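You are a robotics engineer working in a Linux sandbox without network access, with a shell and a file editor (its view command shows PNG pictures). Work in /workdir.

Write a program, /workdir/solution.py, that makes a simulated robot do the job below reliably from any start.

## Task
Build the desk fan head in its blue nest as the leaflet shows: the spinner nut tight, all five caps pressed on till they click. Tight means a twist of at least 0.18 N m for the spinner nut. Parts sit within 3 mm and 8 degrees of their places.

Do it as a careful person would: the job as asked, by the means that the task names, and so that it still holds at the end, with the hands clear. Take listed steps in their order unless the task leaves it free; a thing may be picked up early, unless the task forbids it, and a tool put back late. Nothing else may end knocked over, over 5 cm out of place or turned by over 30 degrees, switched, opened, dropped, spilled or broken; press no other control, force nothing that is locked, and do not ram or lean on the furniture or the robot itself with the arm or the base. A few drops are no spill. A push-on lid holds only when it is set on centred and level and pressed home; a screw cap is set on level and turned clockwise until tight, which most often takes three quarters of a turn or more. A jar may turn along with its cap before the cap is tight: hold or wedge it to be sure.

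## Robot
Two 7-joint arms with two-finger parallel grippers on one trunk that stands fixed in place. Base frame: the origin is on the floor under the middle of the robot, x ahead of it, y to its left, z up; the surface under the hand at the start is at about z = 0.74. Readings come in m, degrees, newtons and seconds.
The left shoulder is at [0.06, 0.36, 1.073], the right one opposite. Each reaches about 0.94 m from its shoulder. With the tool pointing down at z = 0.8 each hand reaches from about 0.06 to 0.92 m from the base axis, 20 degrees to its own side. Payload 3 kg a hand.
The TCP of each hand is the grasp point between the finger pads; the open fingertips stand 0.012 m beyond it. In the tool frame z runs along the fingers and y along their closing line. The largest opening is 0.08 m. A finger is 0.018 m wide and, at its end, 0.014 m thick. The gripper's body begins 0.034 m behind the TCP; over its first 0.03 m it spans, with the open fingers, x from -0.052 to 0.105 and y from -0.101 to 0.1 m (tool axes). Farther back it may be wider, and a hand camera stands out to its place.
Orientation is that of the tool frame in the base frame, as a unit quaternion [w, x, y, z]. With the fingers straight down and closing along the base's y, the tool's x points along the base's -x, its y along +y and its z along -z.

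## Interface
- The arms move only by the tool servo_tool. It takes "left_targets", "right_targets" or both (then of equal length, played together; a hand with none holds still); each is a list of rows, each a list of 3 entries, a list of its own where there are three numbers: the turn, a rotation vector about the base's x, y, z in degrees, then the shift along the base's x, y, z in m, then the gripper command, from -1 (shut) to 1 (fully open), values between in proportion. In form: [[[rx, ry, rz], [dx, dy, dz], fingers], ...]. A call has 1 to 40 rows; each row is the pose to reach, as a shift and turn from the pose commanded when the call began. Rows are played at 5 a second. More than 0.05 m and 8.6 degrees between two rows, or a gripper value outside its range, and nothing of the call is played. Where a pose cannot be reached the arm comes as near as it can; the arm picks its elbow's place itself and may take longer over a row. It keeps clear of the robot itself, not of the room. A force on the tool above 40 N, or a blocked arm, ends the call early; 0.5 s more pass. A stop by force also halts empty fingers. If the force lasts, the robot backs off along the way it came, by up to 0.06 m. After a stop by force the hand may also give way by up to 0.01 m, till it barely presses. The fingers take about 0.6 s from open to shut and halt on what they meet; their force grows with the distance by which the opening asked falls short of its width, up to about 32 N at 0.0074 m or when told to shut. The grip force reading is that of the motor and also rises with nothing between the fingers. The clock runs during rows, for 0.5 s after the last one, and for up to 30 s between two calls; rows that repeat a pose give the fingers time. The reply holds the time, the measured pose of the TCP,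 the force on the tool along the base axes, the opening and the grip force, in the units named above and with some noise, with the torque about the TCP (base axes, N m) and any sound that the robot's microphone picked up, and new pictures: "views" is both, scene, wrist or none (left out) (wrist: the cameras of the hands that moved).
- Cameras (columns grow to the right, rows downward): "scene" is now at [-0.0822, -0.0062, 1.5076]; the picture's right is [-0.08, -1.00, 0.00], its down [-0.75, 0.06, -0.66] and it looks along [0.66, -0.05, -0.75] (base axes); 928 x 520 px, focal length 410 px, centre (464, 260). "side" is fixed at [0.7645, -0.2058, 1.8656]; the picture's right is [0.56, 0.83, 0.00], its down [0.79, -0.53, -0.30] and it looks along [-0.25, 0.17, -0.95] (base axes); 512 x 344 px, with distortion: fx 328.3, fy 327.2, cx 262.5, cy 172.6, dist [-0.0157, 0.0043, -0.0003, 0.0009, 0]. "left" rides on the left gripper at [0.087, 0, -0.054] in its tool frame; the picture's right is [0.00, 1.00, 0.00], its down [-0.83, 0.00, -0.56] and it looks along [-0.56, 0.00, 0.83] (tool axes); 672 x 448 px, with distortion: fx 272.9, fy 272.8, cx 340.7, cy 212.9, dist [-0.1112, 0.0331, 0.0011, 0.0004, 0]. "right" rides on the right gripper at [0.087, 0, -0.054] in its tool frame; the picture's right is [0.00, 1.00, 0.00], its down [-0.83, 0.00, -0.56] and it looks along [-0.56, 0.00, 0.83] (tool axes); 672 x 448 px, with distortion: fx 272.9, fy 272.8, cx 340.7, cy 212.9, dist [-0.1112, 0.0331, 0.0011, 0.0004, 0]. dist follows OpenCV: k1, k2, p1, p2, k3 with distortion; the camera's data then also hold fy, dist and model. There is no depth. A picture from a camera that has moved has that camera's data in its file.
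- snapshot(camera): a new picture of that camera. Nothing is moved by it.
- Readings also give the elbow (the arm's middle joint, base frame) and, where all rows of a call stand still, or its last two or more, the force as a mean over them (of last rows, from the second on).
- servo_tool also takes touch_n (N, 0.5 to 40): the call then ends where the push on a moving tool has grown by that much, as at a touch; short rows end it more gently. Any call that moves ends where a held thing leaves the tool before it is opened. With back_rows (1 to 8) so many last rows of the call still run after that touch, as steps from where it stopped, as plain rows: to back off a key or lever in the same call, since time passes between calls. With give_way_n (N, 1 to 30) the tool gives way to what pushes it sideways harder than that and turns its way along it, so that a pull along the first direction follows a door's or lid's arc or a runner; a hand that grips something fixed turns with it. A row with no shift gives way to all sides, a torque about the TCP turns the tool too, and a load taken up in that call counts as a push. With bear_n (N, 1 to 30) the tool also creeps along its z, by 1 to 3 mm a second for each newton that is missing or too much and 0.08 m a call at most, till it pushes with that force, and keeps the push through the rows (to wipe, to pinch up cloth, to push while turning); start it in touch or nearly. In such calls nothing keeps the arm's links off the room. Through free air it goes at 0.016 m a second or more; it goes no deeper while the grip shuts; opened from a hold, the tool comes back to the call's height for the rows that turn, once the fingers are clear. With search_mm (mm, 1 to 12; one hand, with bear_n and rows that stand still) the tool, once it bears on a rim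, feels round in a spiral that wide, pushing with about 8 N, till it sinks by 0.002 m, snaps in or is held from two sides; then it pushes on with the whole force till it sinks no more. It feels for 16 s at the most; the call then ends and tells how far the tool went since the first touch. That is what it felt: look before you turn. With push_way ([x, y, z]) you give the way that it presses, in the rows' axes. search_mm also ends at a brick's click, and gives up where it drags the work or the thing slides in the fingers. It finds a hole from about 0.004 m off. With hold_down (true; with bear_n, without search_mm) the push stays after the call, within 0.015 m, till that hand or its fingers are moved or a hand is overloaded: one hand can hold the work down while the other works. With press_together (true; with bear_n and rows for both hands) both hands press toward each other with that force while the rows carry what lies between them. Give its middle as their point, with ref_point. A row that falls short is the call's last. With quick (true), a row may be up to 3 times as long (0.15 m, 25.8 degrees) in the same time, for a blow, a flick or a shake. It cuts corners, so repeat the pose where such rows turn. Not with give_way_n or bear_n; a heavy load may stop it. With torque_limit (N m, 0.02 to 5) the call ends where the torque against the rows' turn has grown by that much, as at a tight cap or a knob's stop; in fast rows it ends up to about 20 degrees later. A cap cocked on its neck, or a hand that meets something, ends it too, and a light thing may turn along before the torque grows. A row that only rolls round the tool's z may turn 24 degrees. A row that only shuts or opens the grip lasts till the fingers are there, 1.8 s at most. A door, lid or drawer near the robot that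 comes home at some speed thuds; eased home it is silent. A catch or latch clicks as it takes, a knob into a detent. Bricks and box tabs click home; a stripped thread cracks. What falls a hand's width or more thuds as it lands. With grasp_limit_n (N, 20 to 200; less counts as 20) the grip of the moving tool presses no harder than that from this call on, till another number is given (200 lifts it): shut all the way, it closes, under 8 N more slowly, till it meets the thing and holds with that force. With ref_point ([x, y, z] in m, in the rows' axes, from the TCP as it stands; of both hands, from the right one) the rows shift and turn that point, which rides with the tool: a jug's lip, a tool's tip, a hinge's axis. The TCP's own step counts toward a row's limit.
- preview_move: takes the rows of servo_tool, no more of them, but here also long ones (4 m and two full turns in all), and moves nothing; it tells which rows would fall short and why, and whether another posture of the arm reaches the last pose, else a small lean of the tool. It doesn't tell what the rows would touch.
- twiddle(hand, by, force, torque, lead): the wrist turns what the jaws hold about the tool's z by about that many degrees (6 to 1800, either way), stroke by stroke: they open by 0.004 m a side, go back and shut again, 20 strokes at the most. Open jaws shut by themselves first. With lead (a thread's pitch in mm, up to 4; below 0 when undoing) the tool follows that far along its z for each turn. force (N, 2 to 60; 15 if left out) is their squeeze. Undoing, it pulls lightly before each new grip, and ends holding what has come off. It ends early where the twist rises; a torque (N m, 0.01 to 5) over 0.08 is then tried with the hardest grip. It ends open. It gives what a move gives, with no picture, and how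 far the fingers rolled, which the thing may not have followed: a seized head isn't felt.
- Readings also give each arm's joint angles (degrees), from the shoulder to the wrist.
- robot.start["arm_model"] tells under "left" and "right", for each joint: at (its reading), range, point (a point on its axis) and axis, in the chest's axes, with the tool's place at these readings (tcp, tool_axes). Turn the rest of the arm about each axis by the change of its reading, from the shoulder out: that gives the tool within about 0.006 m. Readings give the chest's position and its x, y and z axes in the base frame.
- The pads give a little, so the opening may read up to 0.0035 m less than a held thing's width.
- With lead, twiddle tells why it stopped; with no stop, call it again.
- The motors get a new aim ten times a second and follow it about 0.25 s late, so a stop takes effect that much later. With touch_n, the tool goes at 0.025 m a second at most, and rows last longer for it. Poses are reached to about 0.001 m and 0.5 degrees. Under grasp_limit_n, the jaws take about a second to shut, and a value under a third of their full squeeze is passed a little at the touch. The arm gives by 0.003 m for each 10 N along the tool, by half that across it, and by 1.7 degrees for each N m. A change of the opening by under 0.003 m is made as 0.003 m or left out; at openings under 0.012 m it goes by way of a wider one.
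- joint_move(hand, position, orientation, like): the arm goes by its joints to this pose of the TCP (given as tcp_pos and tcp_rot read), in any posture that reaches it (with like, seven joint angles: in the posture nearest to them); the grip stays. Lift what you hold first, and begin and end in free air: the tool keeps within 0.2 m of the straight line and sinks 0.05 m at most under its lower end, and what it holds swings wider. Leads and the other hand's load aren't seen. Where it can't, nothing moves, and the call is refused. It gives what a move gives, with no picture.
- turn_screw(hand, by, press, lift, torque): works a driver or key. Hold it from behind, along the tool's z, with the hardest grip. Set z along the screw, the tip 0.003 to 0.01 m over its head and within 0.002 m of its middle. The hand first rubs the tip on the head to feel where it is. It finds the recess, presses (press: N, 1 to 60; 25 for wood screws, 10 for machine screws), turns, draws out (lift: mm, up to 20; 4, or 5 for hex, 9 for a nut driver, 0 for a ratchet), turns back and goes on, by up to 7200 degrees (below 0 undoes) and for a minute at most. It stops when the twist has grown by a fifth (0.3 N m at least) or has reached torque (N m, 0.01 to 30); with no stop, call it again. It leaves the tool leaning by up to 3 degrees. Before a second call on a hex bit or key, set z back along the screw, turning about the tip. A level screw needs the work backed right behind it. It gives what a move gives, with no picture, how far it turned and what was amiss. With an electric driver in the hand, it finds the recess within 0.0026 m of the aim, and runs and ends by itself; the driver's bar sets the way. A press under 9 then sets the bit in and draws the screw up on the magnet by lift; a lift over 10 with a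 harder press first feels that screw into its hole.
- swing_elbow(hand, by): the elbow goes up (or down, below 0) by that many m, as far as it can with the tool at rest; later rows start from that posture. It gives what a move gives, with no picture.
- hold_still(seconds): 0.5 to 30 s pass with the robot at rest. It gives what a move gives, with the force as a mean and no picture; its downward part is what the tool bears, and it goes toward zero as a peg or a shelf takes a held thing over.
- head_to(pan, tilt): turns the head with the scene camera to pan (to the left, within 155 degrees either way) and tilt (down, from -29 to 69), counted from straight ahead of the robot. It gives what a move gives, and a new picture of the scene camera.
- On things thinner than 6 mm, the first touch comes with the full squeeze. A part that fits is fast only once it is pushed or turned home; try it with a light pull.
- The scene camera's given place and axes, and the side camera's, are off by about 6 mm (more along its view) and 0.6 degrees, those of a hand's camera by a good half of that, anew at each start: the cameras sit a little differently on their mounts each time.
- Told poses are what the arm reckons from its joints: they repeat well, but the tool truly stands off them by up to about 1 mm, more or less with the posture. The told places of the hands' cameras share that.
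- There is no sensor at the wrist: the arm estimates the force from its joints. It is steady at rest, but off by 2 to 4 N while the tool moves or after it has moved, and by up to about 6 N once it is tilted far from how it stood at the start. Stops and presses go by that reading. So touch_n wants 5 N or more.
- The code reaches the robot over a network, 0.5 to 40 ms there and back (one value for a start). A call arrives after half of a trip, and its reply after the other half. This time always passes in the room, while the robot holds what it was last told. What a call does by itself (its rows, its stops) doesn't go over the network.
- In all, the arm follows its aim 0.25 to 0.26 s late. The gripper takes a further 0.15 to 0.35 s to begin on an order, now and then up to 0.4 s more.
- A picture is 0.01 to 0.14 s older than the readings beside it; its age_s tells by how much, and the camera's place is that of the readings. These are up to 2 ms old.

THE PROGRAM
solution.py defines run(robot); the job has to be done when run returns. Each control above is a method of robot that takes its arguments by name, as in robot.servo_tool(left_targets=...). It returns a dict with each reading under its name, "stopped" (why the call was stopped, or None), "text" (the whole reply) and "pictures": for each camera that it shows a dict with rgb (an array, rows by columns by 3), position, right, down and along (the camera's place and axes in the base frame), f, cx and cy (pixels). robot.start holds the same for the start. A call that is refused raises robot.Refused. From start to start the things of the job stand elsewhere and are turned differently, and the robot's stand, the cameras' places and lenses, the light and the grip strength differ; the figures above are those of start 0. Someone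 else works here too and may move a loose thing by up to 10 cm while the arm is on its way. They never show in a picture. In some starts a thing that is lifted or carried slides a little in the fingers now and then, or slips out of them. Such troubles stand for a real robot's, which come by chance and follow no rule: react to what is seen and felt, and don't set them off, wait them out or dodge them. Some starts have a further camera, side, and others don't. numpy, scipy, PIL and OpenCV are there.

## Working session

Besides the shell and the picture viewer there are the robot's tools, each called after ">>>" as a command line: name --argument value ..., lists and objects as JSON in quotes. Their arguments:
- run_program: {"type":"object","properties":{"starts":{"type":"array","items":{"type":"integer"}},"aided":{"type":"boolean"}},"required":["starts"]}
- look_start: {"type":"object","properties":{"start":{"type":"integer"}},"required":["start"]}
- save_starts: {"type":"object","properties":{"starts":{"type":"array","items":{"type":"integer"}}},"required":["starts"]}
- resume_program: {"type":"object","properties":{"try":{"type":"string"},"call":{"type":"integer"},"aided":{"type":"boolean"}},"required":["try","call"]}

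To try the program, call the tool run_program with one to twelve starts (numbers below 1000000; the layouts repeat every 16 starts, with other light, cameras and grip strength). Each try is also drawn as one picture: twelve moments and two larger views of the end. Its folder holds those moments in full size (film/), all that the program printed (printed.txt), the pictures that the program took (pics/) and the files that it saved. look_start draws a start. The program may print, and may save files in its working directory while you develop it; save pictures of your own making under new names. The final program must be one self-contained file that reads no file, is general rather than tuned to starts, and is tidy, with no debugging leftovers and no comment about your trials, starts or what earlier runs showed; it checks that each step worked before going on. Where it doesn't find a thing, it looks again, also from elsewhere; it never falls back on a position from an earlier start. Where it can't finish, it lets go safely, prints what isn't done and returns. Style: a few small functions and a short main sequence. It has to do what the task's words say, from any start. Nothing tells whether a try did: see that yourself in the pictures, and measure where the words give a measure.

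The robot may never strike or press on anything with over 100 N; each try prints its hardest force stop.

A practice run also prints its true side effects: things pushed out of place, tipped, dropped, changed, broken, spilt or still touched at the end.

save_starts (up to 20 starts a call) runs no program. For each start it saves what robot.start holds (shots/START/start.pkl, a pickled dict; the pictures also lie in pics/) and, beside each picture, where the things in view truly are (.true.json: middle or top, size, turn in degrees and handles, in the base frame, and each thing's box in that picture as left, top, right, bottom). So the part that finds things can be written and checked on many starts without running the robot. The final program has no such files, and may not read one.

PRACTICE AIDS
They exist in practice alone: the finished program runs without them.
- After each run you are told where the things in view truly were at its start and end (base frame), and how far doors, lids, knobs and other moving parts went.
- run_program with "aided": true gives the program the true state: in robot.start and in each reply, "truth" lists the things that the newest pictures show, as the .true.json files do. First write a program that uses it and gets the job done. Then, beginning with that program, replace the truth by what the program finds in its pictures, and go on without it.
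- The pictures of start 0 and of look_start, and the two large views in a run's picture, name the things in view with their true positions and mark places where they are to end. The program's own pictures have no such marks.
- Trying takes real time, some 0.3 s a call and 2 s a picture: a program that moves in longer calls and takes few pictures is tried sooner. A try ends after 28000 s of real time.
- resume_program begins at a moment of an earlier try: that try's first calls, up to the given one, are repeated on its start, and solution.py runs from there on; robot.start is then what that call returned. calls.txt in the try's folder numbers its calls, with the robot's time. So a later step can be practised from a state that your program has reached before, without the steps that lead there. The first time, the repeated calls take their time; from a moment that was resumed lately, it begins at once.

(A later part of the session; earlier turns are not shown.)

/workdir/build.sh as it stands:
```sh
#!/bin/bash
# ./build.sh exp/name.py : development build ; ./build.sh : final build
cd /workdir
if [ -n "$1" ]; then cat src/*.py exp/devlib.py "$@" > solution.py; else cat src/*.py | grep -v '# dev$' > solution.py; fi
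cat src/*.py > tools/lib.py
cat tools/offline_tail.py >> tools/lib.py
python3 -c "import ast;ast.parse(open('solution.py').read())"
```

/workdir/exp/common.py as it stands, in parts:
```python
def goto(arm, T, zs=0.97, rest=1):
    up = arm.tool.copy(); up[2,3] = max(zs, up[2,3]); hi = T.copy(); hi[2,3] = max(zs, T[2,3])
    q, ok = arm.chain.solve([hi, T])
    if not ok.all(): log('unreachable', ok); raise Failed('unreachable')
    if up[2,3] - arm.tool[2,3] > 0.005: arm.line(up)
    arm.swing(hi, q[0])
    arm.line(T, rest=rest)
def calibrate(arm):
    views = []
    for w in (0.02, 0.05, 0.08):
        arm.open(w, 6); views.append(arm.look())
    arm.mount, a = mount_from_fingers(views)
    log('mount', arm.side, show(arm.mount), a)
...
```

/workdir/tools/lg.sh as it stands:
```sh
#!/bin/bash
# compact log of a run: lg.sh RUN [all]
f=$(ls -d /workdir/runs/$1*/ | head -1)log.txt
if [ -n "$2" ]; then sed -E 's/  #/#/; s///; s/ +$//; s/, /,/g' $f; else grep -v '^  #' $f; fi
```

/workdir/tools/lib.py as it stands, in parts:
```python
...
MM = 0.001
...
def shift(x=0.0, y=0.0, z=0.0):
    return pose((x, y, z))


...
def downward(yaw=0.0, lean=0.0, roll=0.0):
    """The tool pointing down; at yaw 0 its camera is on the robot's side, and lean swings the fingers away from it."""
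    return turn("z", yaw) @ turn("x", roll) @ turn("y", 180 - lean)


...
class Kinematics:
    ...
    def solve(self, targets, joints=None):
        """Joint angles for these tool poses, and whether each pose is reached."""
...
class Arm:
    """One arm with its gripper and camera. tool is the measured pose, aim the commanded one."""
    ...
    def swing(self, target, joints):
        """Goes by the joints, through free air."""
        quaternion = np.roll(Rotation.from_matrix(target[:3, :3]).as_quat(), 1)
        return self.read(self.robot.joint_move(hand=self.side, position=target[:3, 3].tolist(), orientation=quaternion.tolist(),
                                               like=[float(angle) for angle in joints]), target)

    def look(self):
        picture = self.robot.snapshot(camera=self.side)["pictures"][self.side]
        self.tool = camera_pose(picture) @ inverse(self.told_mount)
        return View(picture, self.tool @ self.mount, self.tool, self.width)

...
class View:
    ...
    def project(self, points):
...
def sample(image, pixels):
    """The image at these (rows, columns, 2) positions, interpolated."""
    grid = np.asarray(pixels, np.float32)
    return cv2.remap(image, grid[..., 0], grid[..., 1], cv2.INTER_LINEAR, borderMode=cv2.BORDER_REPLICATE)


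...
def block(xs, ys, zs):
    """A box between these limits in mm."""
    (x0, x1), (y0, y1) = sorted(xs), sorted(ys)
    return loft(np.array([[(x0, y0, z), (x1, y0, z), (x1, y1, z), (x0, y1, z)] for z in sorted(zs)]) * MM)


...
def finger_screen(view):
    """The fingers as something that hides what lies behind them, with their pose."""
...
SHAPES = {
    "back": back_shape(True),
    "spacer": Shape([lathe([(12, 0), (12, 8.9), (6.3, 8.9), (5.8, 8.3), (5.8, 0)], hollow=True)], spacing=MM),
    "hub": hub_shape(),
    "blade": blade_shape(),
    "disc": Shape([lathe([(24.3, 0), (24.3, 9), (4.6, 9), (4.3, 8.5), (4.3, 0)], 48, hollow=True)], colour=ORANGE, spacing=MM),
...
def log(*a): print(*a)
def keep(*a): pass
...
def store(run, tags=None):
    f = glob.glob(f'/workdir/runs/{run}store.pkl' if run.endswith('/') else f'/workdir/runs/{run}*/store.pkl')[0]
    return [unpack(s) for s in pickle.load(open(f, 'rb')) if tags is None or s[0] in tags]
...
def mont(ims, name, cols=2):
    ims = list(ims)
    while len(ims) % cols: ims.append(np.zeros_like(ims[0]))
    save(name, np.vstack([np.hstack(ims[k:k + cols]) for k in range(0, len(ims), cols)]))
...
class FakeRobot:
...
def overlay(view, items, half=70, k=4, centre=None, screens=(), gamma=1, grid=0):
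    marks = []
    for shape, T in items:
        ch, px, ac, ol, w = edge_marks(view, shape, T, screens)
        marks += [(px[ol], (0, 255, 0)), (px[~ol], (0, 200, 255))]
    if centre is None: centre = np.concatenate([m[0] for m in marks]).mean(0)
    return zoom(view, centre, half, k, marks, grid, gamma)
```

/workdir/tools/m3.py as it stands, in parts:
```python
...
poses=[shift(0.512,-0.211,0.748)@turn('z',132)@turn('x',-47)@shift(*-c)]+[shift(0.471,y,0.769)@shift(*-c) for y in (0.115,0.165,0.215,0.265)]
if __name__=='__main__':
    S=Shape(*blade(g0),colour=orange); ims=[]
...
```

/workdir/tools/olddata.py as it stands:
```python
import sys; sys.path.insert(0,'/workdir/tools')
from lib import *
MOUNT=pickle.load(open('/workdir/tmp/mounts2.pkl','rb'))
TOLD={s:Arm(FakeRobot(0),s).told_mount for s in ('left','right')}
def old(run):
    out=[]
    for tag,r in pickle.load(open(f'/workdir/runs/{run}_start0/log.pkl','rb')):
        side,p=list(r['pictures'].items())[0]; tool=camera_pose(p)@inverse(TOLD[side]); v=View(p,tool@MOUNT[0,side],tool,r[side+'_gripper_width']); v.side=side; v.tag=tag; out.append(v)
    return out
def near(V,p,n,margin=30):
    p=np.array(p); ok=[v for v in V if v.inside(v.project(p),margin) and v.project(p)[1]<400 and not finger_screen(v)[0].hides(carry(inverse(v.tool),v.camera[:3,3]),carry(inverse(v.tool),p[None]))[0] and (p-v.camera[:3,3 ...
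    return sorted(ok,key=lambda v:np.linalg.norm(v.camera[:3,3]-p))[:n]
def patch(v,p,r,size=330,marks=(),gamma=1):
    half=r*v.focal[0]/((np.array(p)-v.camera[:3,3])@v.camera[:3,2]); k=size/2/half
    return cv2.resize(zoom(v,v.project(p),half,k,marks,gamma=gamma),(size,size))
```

```bash
cd /workdir && tools/lg.sh 016 | sed 's/, /,/g'
```

```text
ring [705.48 138.93 740.46] ypr [-102.52    0.09    0.11] 0.9032332881667524
inhand ring [ 0.53 -0.17 -0.02] ypr [-0.06  0.57 -0.05] 0.08 w 0.0
inhand ring [ 0.07 -0.55  0.06] ypr [ 0.37  0.06 -0.59] 0.09 w 0.0
ring ([-0.0,-0.2,80.3],[0,-1,1],'') [0.23,0.0,-0.01]
inhand ring [0.5  0.19 0.18] ypr [-0.27 -0.19 -0.  ] 0.1 w 0.0
locate ring [605.53 -70.7  812.38] ypr [0.78 0.44 1.25] 0.28
guard [ 685.73 -281.84  740.14] ypr [-1.39  0.03 -0.02] 0.7859762827994768

inhand guard [-0.31 -0.27 -0.58] ypr [-0.14 -0.16 -0.03] 0.76 w 0.035
guard ([0.1,-0.1,102.7],[1,0,1],'') [0.0,0.07,0.06]
locate guard [606.18 -70.25 840.19] ypr [0.05 0.48 0.49] 0.66
locate stud cap [ 405.74 -191.72  739.88] ypr [ 0. -0.  0.] 0.86
inhand stud cap [-0.1   0.03 -0.11] ypr [ 0.   -0.16  0.01] 0.8 w 0.0131
stud cap ([0.1,0.0,114.0],[0,0,1],'stopped in row 6')
5 ([0.0,0.0,109.4],[-2,0,5]) 
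10 ([0.2,-0.3,109.2],[-4,-1,10]) 
15 ([0.6,-0.4,109.2],[-3,-6,14]) 
20 ([0.3,-0.7,107.7],[-5,-6,22]) heard: snap
25 ([0.7,-0.7,107.5],[-7,-6,24]) 
30 ([0.5,-1.1,106.1],[-9,-8,31]) 
inhand stud cap [-0.63 -0.04  1.05] ypr [-0.    0.46  0.04] 0.86 w 0.013
locate stud cap [ 542.97 -134.64  848.14] ypr [-0.1   0.08 -0.06] 0.87
locate stud cap [ 561.49 -310.9   739.79] ypr [-0. -0.  0.] 0.84
inhand stud cap [ 0.3  -0.01 -0.02] ypr [-0.   -0.23 -0.01] 0.91 w 0.0128
stud cap ([0.6,-0.3,113.7],[1,0,3],'stopped in row 8')
5 ([0.1,-0.6,112.5],[3,-2,3]) 
10 ([1.5,-0.9,108.6],[3,-5,10]) 
15 ([3.2,-0.5,107.1],[3,-5,14]) heard: snap
20 ([4.4,-2.0,105.9],[4,-6,20]) 
25 ([4.8,-1.6,104.3],[3,-9,25]) 
30 ([5.0,-1.7,104.0],[1,-10,29]) 
inhand stud cap [0.2  0.01 1.39] ypr [ 0.    1.31 -0.18] 0.91 w 0.0126
locate stud cap [ 670.07 -134.12  848.29] ypr [-0.1   0.35  0.17] 0.89
locate centre cap [ 585.09 -450.23  740.02] ypr [-0. -0.  0.] 0.93
inhand centre cap [-0.26 -0.01  0.22] ypr [-0.   -1.18 -0.06] 0.92 w 0.0328
centre cap ([0.3,-0.0,135.6],[2,-2,0],'stopped in row 1')
5 ([-0.0,0.3,133.2],[2,-2,4]) 
10 ([0.4,0.6,132.9],[1,-2,10]) 
15 ([0.7,0.6,131.5],[0,-4,14]) heard: snap
20 ([1.1,0.7,131.5],[-2,-3,20]) 
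25 ([1.1,0.9,131.6],[-4,-4,26]) 
30 ([1.5,0.9,130.2],[-3,-5,30]) 
inhand centre cap [-0.93  0.04  2.05] ypr [-0.04 -0.45 -0.16] 0.93 w 0.0326
locate centre cap [606.37 -68.93 871.84] ypr [-0.1  -0.8   0.18] 0.86
cpu 1.989373109
```

```bash
cd /workdir && tools/lg.sh 016 all | sed -n 8,19p | cut -c1-250; cd tools; cat > t2.py <<'E'
from lib import *
S=store('016'); ims=[]
s=[s for s in S if s[0]=='ring'][0]; ims+=[overlay(v,[(SHAPES['ring'],s[2])],(336,224),1,(336,224),[finger_screen(v)]) for v in s[1][:1]]
s=[s for s in S if s[0]=='inhand'][0]; ims+=[s[2][0].rgb]
s=[s for s in S if s[0]=='hover']; ims+=[x[1].rgb for x in s[1:3]]
mont(ims,'a.png',2)
E
python3 t2.py
```

```text
#10 ser r t504 p[633.4,39.1,867.7] F[-0.3,-0.8,0.7] w30.4
#11 ser r t506 p[690.4,54.5,816.6] F[-1.5,-10.5,24.5] w30.4
#12 ser r t507 p[691.4,55.6,816.5] F[0.4,-1.3,2.6] w30.4 {'touch_n': 8} stopped in row 2 (right hand): the force on the tool changed by as much as was asked; the commanded pose now lies on the row's line,as far along as the tool got
#13 ser r t509 p[690.9,54.9,816.6] F[0.8,-1.9,4.7] w0.0
#14 ser r t510 p[687.0,57.2,831.7] F[1.5,0.4,0.4] w0.0
inhand ring [ 0.53 -0.17 -0.02] ypr [-0.06  0.57 -0.05] 0.08 w 0.0
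#16 ser r t512 p[687.1,56.7,969.1] F[0.4,-1.9,1.2] w0.0
#17 joi r t514 p[609.5,-153.8,970.4] F[1.4,-1.0,0.7] w0.0
#18 ser r t515 p[609.7,-153.9,941.0] F[0.6,-0.5,1.9] w0.0
inhand ring [ 0.07 -0.55  0.06] ypr [ 0.37  0.06 -0.59] 0.09 w 0.0
#20 ser r t516 p[609.6,-153.9,939.0] F[-1.7,-3.1,1.3] w0.0
#22 ser r t521 p[609.2,-153.9,897.4] F[0.5,-1.4,0.9] w0.0 {'touch_n': 6}
```

View /workdir/tmp/a.png

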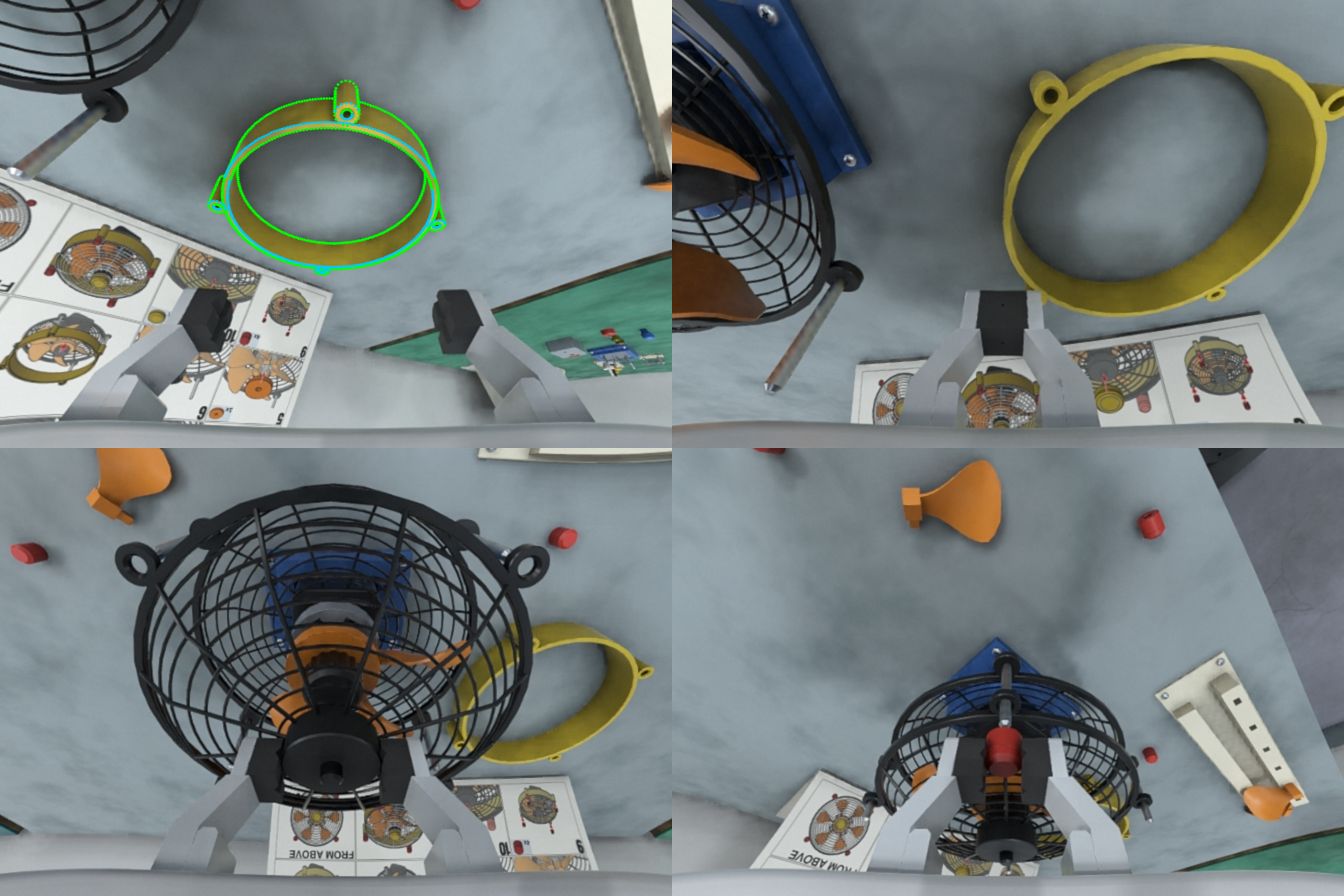

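```bash
cd /workdir/tools && cat > m6.py <<'E'
from pfit import *
V=old('005')+old('006')+[v for v in old('004')]
def rack(g):
    x0,x1,hy,h,a0,a1,ay,ah,b0,b1,by,bh=g
    return [block((x0,x1),(-hy,hy),(0,h)),block((a0,a1),(-ay,ay),(h,ah)),block((b0,b1),(-by,by),(h,bh))],[]
vs=[v for v in near(V,(0.465,0.19,0.75),14,40)]
def ortho(v,z,x0,x1,y0,y1,s=0.5):
    X,Y=np.meshgrid(np.arange(x0,x1,s),np.arange(y0,y1,s),indexing='ij')
    im=sample(v.rgb,v.project(np.stack([X,Y,np.full_like(X,z)],-1)*MM)).copy()
    for x in range(x0,x1,10): im[int((x-x0)/s),:14]=(255,0,0); cv2.putText(im,str(x),(16,int((x-x0)/s)+4),0,.35,(255,0,0))
    for y in range(y0,y1,10): im[:6,int((y-y0)/s)]=(255,0,0)
    for y in range(y0,y1,50): cv2.putText(im,str(y),(int((y-y0)/s)-8,16),0,.35,(255,0,0))
    return im
if __name__=='__main__':
    for v in vs: print(v.camera[:3,3].round(2),end='')
    mont([ortho(vs[i],z,420,520,0,380) for i in (8,12) for z in (744,762)],'a.png',2)
E
python3 m6.py
```

```text
[0.39 0.19 0.88][0.47 0.27 0.88][0.47 0.19 0.91][0.45 0.07 0.89][ 0.54 -0.14  0.94][ 0.57 -0.12  0.96][ 0.45 -0.23  1.07][ 0.44 -0.23  1.07][ 0.44 -0.23  1.07][ 0.45 -0.23  1.07]Traceback (most recent call last):
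  File "/workdir/tools/m6.py", line 16, in <module>
    mont([ortho(vs[i],z,420,520,0,380) for i in (8,12) for z in (744,762)],'a.png',2)
                ~~^^^
IndexError: list index out of range
```

View /workdir/tmp/a.png

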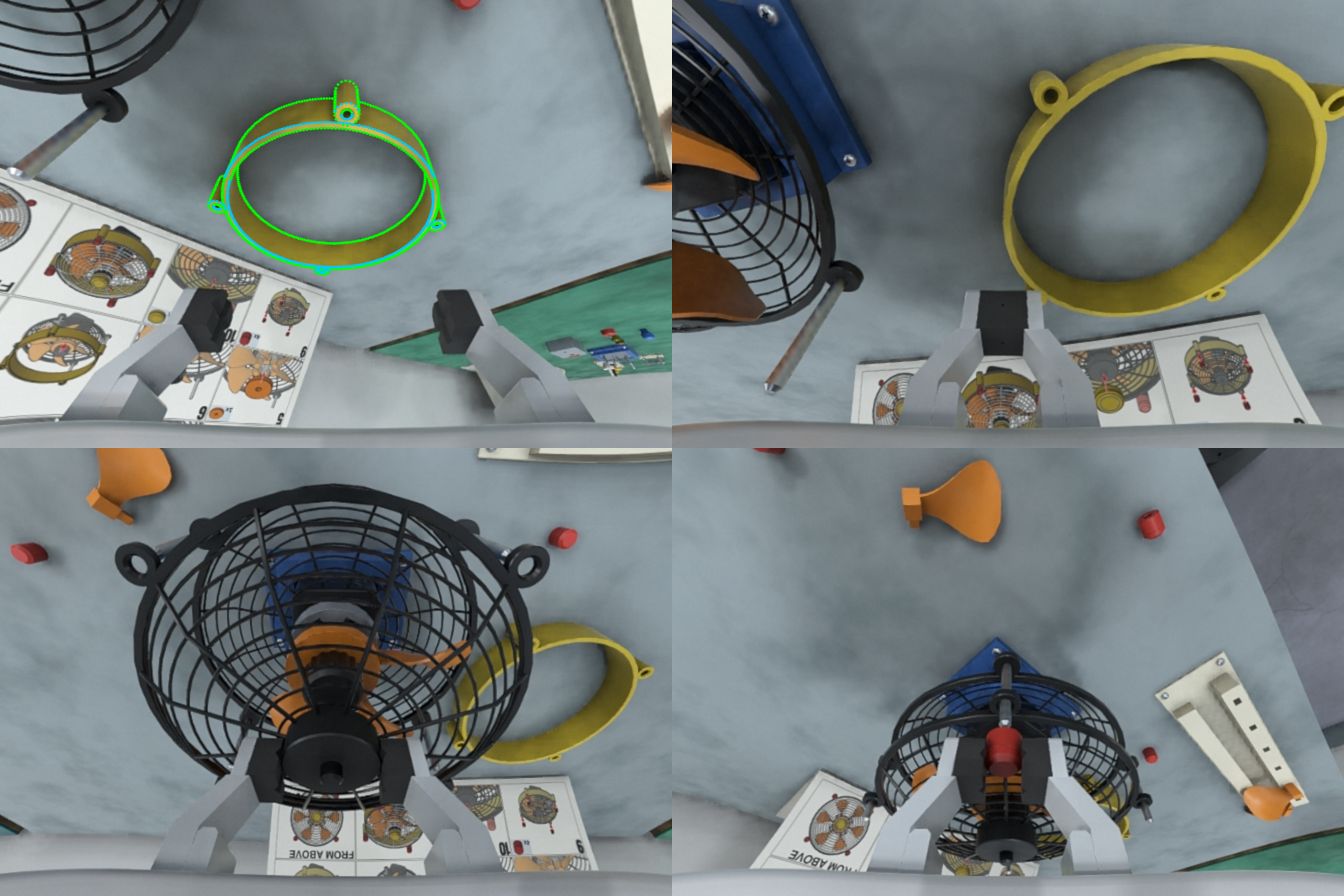

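```bash
cd /workdir && cat > exp/e7.py <<'E'
def experiment(robot):
    arms = [Arm(robot, s) for s in ('left', 'right')]
    for arm, sg in zip(arms, (1, -1)):
        goto(arm, shift(0.4, 0.5 * sg, 1.05) @ downward(), 1.05)
    for arm, sg, ys in zip(arms, (1, -1), ((0.12, 0.38), (-0.1, -0.32, -0.54))):
        calibrate(arm)
        for x, row in ((0.52, ys[::-1]), (0.76, ys)):
            for y in row:
                T = shift(x, y, 1.02) @ downward(180, -20); q, ok = arm.chain.solve([T])
                if not ok[0]: log('no', x, y); continue
                arm.swing(T, q[0]); keep('survey', arm.side, arm.look())
        goto(arm, shift(0.4, 0.5 * sg, 1.05) @ downward(), 1.05)
E
./build.sh exp/common.py exp/e7.py; python3 - <<'E'
import sys; sys.path.insert(0,'tools')
from lib import *
for s,ys in (('left',(0.12,0.38)),('right',(-0.1,-0.32,-0.54))):
    R=Arm(FakeRobot(0),s)
    for x in (0.52,0.76):
        q,ok=R.chain.solve([shift(x,y,1.02)@downward(180,-20) for y in ys]); print(ok,q[0].round(0),((shift(x,0,1.02)@downward(180,-20)@R.mount)[:3,2:]).T.round(2).tolist())
E
```

```text
[ True  True] [  23.   -8.    6.  141.  -18.   30. -137.] [[-0.25, 0.0, -0.97], [0.58, 0.0, 1.1]]
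[ True  True] [  20.   27.   -1.   94.  -10.   40. -154.] [[-0.25, 0.0, -0.97], [0.82, 0.0, 1.1]]
[ True  True False] [  25.   -6.    6.  139.  -19.   31. -135.] [[-0.25, 0.0, -0.97], [0.58, -0.0, 1.1]]
[ True  True  True] [  22.   29.   -1.   91.  -10.   41. -152.] [[-0.25, 0.0, -0.97], [0.82, -0.0, 1.1]]
```

>>> run_program --starts '[0,1,2,3,4,5,6,7]'

```text
start 0: the program ran to its end; ended at 56 s after 41 calls; force stops 0; side effects: none; picture: runs/017_start0/film.png
truly, at the start (base frame, m): spacer ring middle [0.434, -0.072, 0.744], turned -28.0 degrees; impeller hub middle [0.46, -0.312, 0.746], turned 11.0 degrees; fan blade middle [0.483, 0.357, 0.752], turned -51.0 degrees; fan blade middle [0.471, 0.265, 0.769], turned 0.0 degrees; fan blade middle [0.471, 0.215, 0.769], turned 0.0 degrees; fan blade middle [0.471, 0.165, 0.769], turned 0.0 degrees; fan blade middle [0.471, 0.115, 0.769], turned 0.0 degrees; fan blade middle [0.512, -0.211, 0.748], turned 132.0 degrees; clamp disc middle [0.484, -0.549, 0.744], turned -75.0 degrees; rim ring middle [0.705, 0.139, 0.755], turned -102.0 degrees; wire front guard middle [0.685, -0.282, 0.759], turned 89.0 degrees; spinner nut middle [0.468, -0.382, 0.748], turned -65.0 degrees; stud cap middle [0.548, 0.099, 0.747], turned -74.0 degrees; stud cap middle [0.404, -0.192, 0.747], turned 44.0 degrees; stud cap middle [0.484, -0.1, 0.747], turned 122.0 degrees; stud cap middle [0.56, -0.311, 0.747], turned 62.0 degrees
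truly, at the end (base frame, m): spacer ring middle [0.434, -0.072, 0.744], turned -28.0 degrees; impeller hub middle [0.46, -0.312, 0.746], turned 11.0 degrees; fan blade middle [0.483, 0.357, 0.752], turned -51.0 degrees; fan blade middle [0.471, 0.265, 0.769], turned 0.0 degrees; fan blade middle [0.471, 0.215, 0.769], turned 0.0 degrees; fan blade middle [0.471, 0.165, 0.769], turned 0.0 degrees; fan blade middle [0.471, 0.115, 0.769], turned 0.0 degrees; fan blade middle [0.512, -0.211, 0.748], turned 132.0 degrees; clamp disc middle [0.484, -0.549, 0.744], turned -75.0 degrees; rim ring middle [0.705, 0.139, 0.755], turned -102.0 degrees; wire front guard middle [0.685, -0.282, 0.759], turned 89.0 degrees; spinner nut middle [0.468, -0.382, 0.748], turned -65.0 degrees; stud cap middle [0.548, 0.099, 0.747], turned -74.0 degrees; stud cap middle [0.404, -0.192, 0.747], turned 44.0 degrees; stud cap middle [0.484, -0.1, 0.747], turned 122.0 degrees; stud cap middle [0.56, -0.311, 0.747], turned 62.0 degrees

start 1: the program ran to its end; ended at 59 s after 40 calls; force stops 0; side effects: none; picture: runs/017_start1/film.png
truly, at the start (base frame, m): spacer ring middle [0.635, -0.235, 0.744], turned 126.0 degrees; impeller hub middle [0.752, -0.407, 0.746], turned 137.0 degrees; fan blade middle [0.621, 0.215, 0.769], turned 0.0 degrees; fan blade middle [0.715, 0.306, 0.748], turned -159.0 degrees; fan blade middle [0.546, -0.054, 0.746], turned 115.0 degrees; fan blade middle [0.685, 0.11, 0.748], turned -69.0 degrees; fan blade middle [0.705, 0.213, 0.748], turned 178.0 degrees; fan blade middle [0.745, -0.039, 0.748], turned -66.0 degrees; clamp disc middle [0.815, -0.603, 0.744], turned 159.0 degrees; rim ring middle [0.86, 0.105,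 0.755], turned -93.0 degrees; wire front guard middle [0.909, -0.371, 0.759], turned -94.0 degrees; spinner nut middle [0.654, -0.66, 0.748], turned -158.0 degrees; stud cap middle [0.64, -0.15, 0.747], turned -42.0 degrees; stud cap middle [0.887, -0.171, 0.747], turned -71.0 degrees; stud cap middle [0.587, -0.178, 0.747], turned -46.0 degrees; stud cap middle [0.581, -0.363, 0.747], turned -15.0 degrees
truly, at the end (base frame, m): spacer ring middle [0.635, -0.235, 0.744], turned 126.0 degrees; impeller hub middle [0.752, -0.407, 0.746], turned 137.0 degrees; fan blade middle [0.621, 0.215, 0.769], turned 0.0 degrees; fan blade middle [0.715, 0.306, 0.748], turned -159.0 degrees; fan blade middle [0.546, -0.054, 0.746], turned 115.0 degrees; fan blade middle [0.685, 0.11, 0.748], turned -69.0 degrees; fan blade middle [0.705, 0.213, 0.748], turned 178.0 degrees; fan blade middle [0.745, -0.039, 0.748], turned -66.0 degrees; clamp disc middle [0.815, -0.603, 0.744], turned 159.0 degrees; rim ring middle [0.86, 0.105, 0.755], turned -93.0 degrees; wire front guard middle [0.909, -0.371, 0.759], turned -94.0 degrees; spinner nut middle [0.654, -0.66, 0.748], turned -158.0 degrees; stud cap middle [0.64, -0.15, 0.747], turned -42.0 degrees; stud cap middle [0.587, -0.178, 0.747], turned -46.0 degrees; stud cap middle [0.581, -0.363, 0.747], turned -15.0 degrees; centre cap middle [0.641, -0.415, 0.745], turned -172.0 degrees

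start 2: the program ran to its end; ended at 55 s after 41 calls; force stops 0; side effects: none; picture: runs/017_start2/film.png
truly, at the start (base frame, m): spacer ring middle [0.556, -0.15, 0.744], turned -115.0 degrees; impeller hub middle [0.597, -0.374, 0.746], turned 89.0 degrees; fan blade middle [0.626, 0.227, 0.752], turned -164.0 degrees; fan blade middle [0.571, 0.166, 0.769], turned 0.0 degrees; fan blade middle [0.532, 0.312, 0.748], turned -102.0 degrees; fan blade middle [0.646, 0.167, 0.748], turned 71.0 degrees; fan blade middle [0.564, -0.318, 0.748], turned 180.0 degrees; fan blade middle [0.571, -0.035, 0.769], turned 0.0 degrees; clamp disc middle [0.735, -0.545, 0.744], turned 107.0 degrees; rim ring middle [0.781, 0.077, 0.755], turned 93.0 degrees; wire front guard middle [0.785, -0.376, 0.759], turned 92.0 degrees; spinner nut middle [0.507, -0.006, 0.748], turned -59.0 degrees; stud cap middle [0.636, -0.303, 0.747], turned 43.0 degrees; stud cap middle [0.523, -0.197, 0.747], turned -140.0 degrees; stud cap middle [0.56, -0.455, 0.747], turned -122.0 degrees; stud cap middle [0.574, -0.105, 0.747], turned 33.0 degrees
truly, at the end (base frame, m): spacer ring middle [0.556, -0.15, 0.744], turned -115.0 degrees; impeller hub middle [0.597, -0.374, 0.746], turned 89.0 degrees; fan blade middle [0.626, 0.227, 0.752], turned -164.0 degrees; fan blade middle [0.571, 0.166, 0.769], turned 0.0 degrees; fan blade middle [0.532, 0.312, 0.748], turned -102.0 degrees; fan blade middle [0.646, 0.167, 0.748], turned 71.0 degrees; fan blade middle [0.564, -0.318, 0.748], turned 180.0 degrees; fan blade middle [0.571, -0.035, 0.769], turned 0.0 degrees; clamp disc middle [0.735, -0.545, 0.744], turned 107.0 degrees; rim ring middle [0.781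, 0.077, 0.755], turned 93.0 degrees; wire front guard middle [0.785, -0.376, 0.759], turned 92.0 degrees; spinner nut middle [0.507, -0.006, 0.748], turned -59.0 degrees; stud cap middle [0.636, -0.303, 0.747], turned 43.0 degrees; stud cap middle [0.523, -0.197, 0.747], turned -140.0 degrees; stud cap middle [0.56, -0.455, 0.747], turned -122.0 degrees; stud cap middle [0.574, -0.105, 0.747], turned 33.0 degrees

start 3: the program ran to its end; ended at 58 s after 41 calls; force stops 0; side effects: none; picture: runs/017_start3/film.png
truly, at the start (base frame, m): spacer ring middle [0.444, -0.475, 0.744], turned 142.0 degrees; impeller hub middle [0.469, -0.392, 0.746], turned -30.0 degrees; fan blade middle [0.453, 0.27, 0.75], turned -144.0 degrees; fan blade middle [0.419, -0.062, 0.748], turned 109.0 degrees; fan blade middle [0.471, 0.116, 0.769], turned 0.0 degrees; fan blade middle [0.471, 0.066, 0.769], turned 0.0 degrees; fan blade middle [0.657, 0.252, 0.748], turned 58.0 degrees; fan blade middle [0.468, -0.22, 0.748], turned -95.0 degrees; clamp disc middle [0.512, -0.538, 0.744], turned -172.0 degrees; rim ring middle [0.697, 0.04, 0.755], turned 170.0 degrees; wire front guard middle [0.714, -0.394, 0.759], turned -101.0 degrees; spinner nut middle [0.565, -0.402, 0.748], turned 70.0 degrees; stud cap middle [0.53, 0.088, 0.747], turned -50.0 degrees; stud cap middle [0.586, -0.335, 0.747], turned 172.0 degrees; stud cap middle [0.762, -0.194, 0.747], turned 176.0 degrees; stud cap middle [0.456, -0.525, 0.747], turned 94.0 degrees
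truly, at the end (base frame, m): spacer ring middle [0.444, -0.475, 0.744], turned 142.0 degrees; impeller hub middle [0.469, -0.392, 0.746], turned -30.0 degrees; fan blade middle [0.453, 0.27, 0.75], turned -144.0 degrees; fan blade middle [0.419, -0.062, 0.748], turned 109.0 degrees; fan blade middle [0.471, 0.116, 0.769], turned 0.0 degrees; fan blade middle [0.471, 0.066, 0.769], turned 0.0 degrees; fan blade middle [0.657, 0.252, 0.748], turned 58.0 degrees; fan blade middle [0.468, -0.22, 0.748], turned -95.0 degrees; clamp disc middle [0.512, -0.538, 0.744], turned -172.0 degrees; rim ring middle [0.697, 0.04, 0.755], turned 170.0 degrees; wire front guard middle [0.714, -0.394, 0.759], turned -101.0 degrees; spinner nut middle [0.565, -0.402, 0.748], turned 70.0 degrees; stud cap middle [0.53, 0.088, 0.747], turned -50.0 degrees; stud cap middle [0.586, -0.335, 0.747], turned 172.0 degrees; stud cap middle [0.456, -0.525, 0.747], turned 94.0 degrees; centre cap middle [0.581, -0.608, 0.745], turned -81.0 degrees

start 4: the program ran to its end; ended at 56 s after 40 calls; force stops 0; side effects: none; picture: runs/017_start4/film.png
truly, at the start (base frame, m): spacer ring middle [0.597, 0.057, 0.744], turned -155.0 degrees; impeller hub middle [0.592, -0.527, 0.746], turned -142.0 degrees; fan blade middle [0.515, 0.304, 0.751], turned -117.0 degrees; fan blade middle [0.655, 0.359, 0.748], turned -118.0 degrees; fan blade middle [0.466, -0.092, 0.748], turned -95.0 degrees; fan blade middle [0.483, 0.455, 0.748], turned -44.0 degrees; fan blade middle [0.463, 0.129, 0.76], turned 95.0 degrees; fan blade middle [0.608, 0.066, 0.751], turned -37.0 degrees; clamp disc middle [0.418, -0.197, 0.744], turned 66.0 degrees; rim ring middle [0.674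, 0.193, 0.755], turned -88.0 degrees; wire front guard middle [0.812, -0.36, 0.759], turned 94.0 degrees; spinner nut middle [0.451, -0.335, 0.748], turned 70.0 degrees; stud cap middle [0.67, -0.193, 0.747], turned -121.0 degrees; stud cap middle [0.49, -0.154, 0.747], turned 18.0 degrees; stud cap middle [0.527, -0.246, 0.747], turned 165.0 degrees; stud cap middle [0.521, -0.206, 0.747], turned -14.0 degrees
truly, at the end (base frame, m): spacer ring middle [0.597, 0.057, 0.744], turned -155.0 degrees; impeller hub middle [0.592, -0.527, 0.746], turned -142.0 degrees; fan blade middle [0.515, 0.304, 0.751], turned -117.0 degrees; fan blade middle [0.655, 0.359, 0.748], turned -118.0 degrees; fan blade middle [0.466, -0.092, 0.748], turned -95.0 degrees; fan blade middle [0.483, 0.455, 0.748], turned -44.0 degrees; fan blade middle [0.463, 0.129, 0.76], turned 95.0 degrees; fan blade middle [0.608, 0.066, 0.751], turned -37.0 degrees; clamp disc middle [0.418, -0.197, 0.744], turned 66.0 degrees; rim ring middle [0.674, 0.193, 0.755], turned -88.0 degrees; wire front guard middle [0.812, -0.36, 0.759], turned 94.0 degrees; spinner nut middle [0.451, -0.335, 0.748], turned 70.0 degrees; stud cap middle [0.67, -0.193, 0.747], turned -121.0 degrees; stud cap middle [0.49, -0.154, 0.747], turned 18.0 degrees; stud cap middle [0.527, -0.246, 0.747], turned 165.0 degrees; stud cap middle [0.521, -0.206, 0.747], turned -14.0 degrees

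start 5: the program ran to its end; ended at 55 s after 41 calls; force stops 0; side effects: none; picture: runs/017_start5/film.png
truly, at the start (base frame, m): spacer ring middle [0.831, -0.278, 0.744], turned -15.0 degrees; impeller hub middle [0.615, -0.323, 0.746], turned -101.0 degrees; fan blade middle [0.713, 0.325, 0.748], turned -96.0 degrees; fan blade middle [0.726, 0.031, 0.748], turned -56.0 degrees; fan blade middle [0.833, 0.021, 0.748], turned 12.0 degrees; fan blade middle [0.553, 0.017, 0.748], turned -83.0 degrees; fan blade middle [0.621, 0.065, 0.769], turned 0.0 degrees; fan blade middle [0.697, -0.299, 0.748], turned 99.0 degrees; clamp disc middle [0.621, -0.608, 0.744], turned 169.0 degrees; rim ring middle [0.789, 0.183, 0.755], turned -178.0 degrees; wire front guard middle [0.837, -0.492, 0.759], turned 42.0 degrees; spinner nut middle [0.879, -0.104, 0.748], turned -83.0 degrees; stud cap middle [0.605, -0.165, 0.747], turned 158.0 degrees; stud cap middle [0.596, -0.253, 0.747], turned -45.0 degrees; stud cap middle [0.561, -0.165, 0.747], turned 2.0 degrees; stud cap middle [0.714, -0.245, 0.747], turned 114.0 degrees
truly, at the end (base frame, m): spacer ring middle [0.831, -0.278, 0.744], turned -15.0 degrees; impeller hub middle [0.615, -0.323, 0.746], turned -101.0 degrees; fan blade middle [0.713, 0.325, 0.748], turned -96.0 degrees; fan blade middle [0.726, 0.031, 0.748], turned -56.0 degrees; fan blade middle [0.833, 0.021, 0.748], turned 12.0 degrees; fan blade middle [0.553, 0.017, 0.748], turned -83.0 degrees; fan blade middle [0.621, 0.065, 0.769], turned 0.0 degrees; fan blade middle [0.697, -0.299, 0.748], turned 99.0 degrees; clamp disc middle [0.621, -0.608, 0.744], turned 169.0 degrees; rim ring middle [0.789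, 0.183, 0.755], turned -178.0 degrees; wire front guard middle [0.837, -0.492, 0.759], turned 42.0 degrees; spinner nut middle [0.879, -0.104, 0.748], turned -83.0 degrees; stud cap middle [0.605, -0.165, 0.747], turned 158.0 degrees; stud cap middle [0.596, -0.253, 0.747], turned -45.0 degrees; stud cap middle [0.561, -0.165, 0.747], turned 2.0 degrees; stud cap middle [0.714, -0.245, 0.747], turned 114.0 degrees

start 6: the program ran to its end; ended at 55 s after 41 calls; force stops 0; side effects: none; picture: runs/017_start6/film.png
truly, at the start (base frame, m): spacer ring middle [0.798, 0.057, 0.744], turned 112.0 degrees; impeller hub middle [0.474, -0.122, 0.746], turned -5.0 degrees; fan blade middle [0.472, 0.348, 0.754], turned -103.0 degrees; fan blade middle [0.538, 0.284, 0.757], turned -37.0 degrees; fan blade middle [0.513, 0.488, 0.748], turned 117.0 degrees; fan blade middle [0.521, 0.215, 0.769], turned 0.0 degrees; fan blade middle [0.521, 0.165, 0.769], turned 0.0 degrees; fan blade middle [0.506, 0.082, 0.75], turned -10.0 degrees; clamp disc middle [0.519, -0.327, 0.744], turned -114.0 degrees; rim ring middle [0.747, 0.298, 0.755], turned 78.0 degrees; wire front guard middle [0.741, -0.304, 0.759], turned -82.0 degrees; spinner nut middle [0.768, -0.146, 0.748], turned -153.0 degrees; stud cap middle [0.549, -0.132, 0.747], turned 48.0 degrees; stud cap middle [0.587, -0.314, 0.747], turned -123.0 degrees; stud cap middle [0.453, 0.176, 0.747], turned -8.0 degrees; stud cap middle [0.676, -0.182, 0.747], turned -44.0 degrees
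truly, at the end (base frame, m): spacer ring middle [0.798, 0.057, 0.744], turned 112.0 degrees; impeller hub middle [0.474, -0.122, 0.746], turned -5.0 degrees; fan blade middle [0.472, 0.348, 0.754], turned -103.0 degrees; fan blade middle [0.538, 0.284, 0.757], turned -37.0 degrees; fan blade middle [0.513, 0.488, 0.748], turned 117.0 degrees; fan blade middle [0.521, 0.215, 0.769], turned 0.0 degrees; fan blade middle [0.521, 0.165, 0.769], turned 0.0 degrees; fan blade middle [0.506, 0.082, 0.75], turned -10.0 degrees; clamp disc middle [0.519, -0.327, 0.744], turned -114.0 degrees; rim ring middle [0.747, 0.298, 0.755], turned 78.0 degrees; wire front guard middle [0.741, -0.304, 0.759], turned -82.0 degrees; spinner nut middle [0.768, -0.146, 0.748], turned -153.0 degrees; stud cap middle [0.549, -0.132, 0.747], turned 48.0 degrees; stud cap middle [0.587, -0.314, 0.747], turned -123.0 degrees; stud cap middle [0.453, 0.176, 0.747], turned -8.0 degrees; stud cap middle [0.676, -0.182, 0.747], turned -44.0 degrees

start 7: the program ran to its end; ended at 55 s after 40 calls; force stops 0; side effects: none; picture: runs/017_start7/film.png
truly, at the start (base frame, m): spacer ring middle [0.485, -0.063, 0.744], turned -121.0 degrees; impeller hub middle [0.515, -0.494, 0.746], turned 0.0 degrees; fan blade middle [0.539, 0.315, 0.748], turned -25.0 degrees; fan blade middle [0.495, 0.459, 0.748], turned 51.0 degrees; fan blade middle [0.4, 0.032, 0.748], turned 108.0 degrees; fan blade middle [0.471, 0.165, 0.769], turned 0.0 degrees; fan blade middle [0.57, 0.099, 0.748], turned -130.0 degrees; fan blade middle [0.78, -0.079, 0.748], turned -134.0 degrees; clamp disc middle [0.503, -0.294, 0.744], turned 98.0 degrees; rim ring middle [0.698, 0.244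, 0.755], turned 90.0 degrees; wire front guard middle [0.715, -0.394, 0.759], turned 61.0 degrees; spinner nut middle [0.814, -0.175, 0.748], turned -164.0 degrees; stud cap middle [0.668, -0.21, 0.747], turned 157.0 degrees; stud cap middle [0.473, -0.386, 0.747], turned -4.0 degrees; stud cap middle [0.762, -0.133, 0.747], turned -142.0 degrees; stud cap middle [0.496, -0.237, 0.747], turned -93.0 degrees
truly, at the end (base frame, m): spacer ring middle [0.485, -0.063, 0.744], turned -121.0 degrees; impeller hub middle [0.515, -0.494, 0.746], turned 0.0 degrees; fan blade middle [0.539, 0.315, 0.748], turned -25.0 degrees; fan blade middle [0.495, 0.459, 0.748], turned 51.0 degrees; fan blade middle [0.4, 0.032, 0.748], turned 108.0 degrees; fan blade middle [0.471, 0.165, 0.769], turned 0.0 degrees; fan blade middle [0.57, 0.099, 0.748], turned -130.0 degrees; fan blade middle [0.78, -0.079, 0.748], turned -134.0 degrees; clamp disc middle [0.503, -0.294, 0.744], turned 98.0 degrees; rim ring middle [0.698, 0.244, 0.755], turned 90.0 degrees; wire front guard middle [0.715, -0.394, 0.759], turned 61.0 degrees; spinner nut middle [0.814, -0.175, 0.748], turned -164.0 degrees; stud cap middle [0.668, -0.21, 0.747], turned 157.0 degrees; stud cap middle [0.473, -0.386, 0.747], turned -4.0 degrees; stud cap middle [0.762, -0.133, 0.747], turned -142.0 degrees; stud cap middle [0.496, -0.237, 0.747], turned -93.0 degrees
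```

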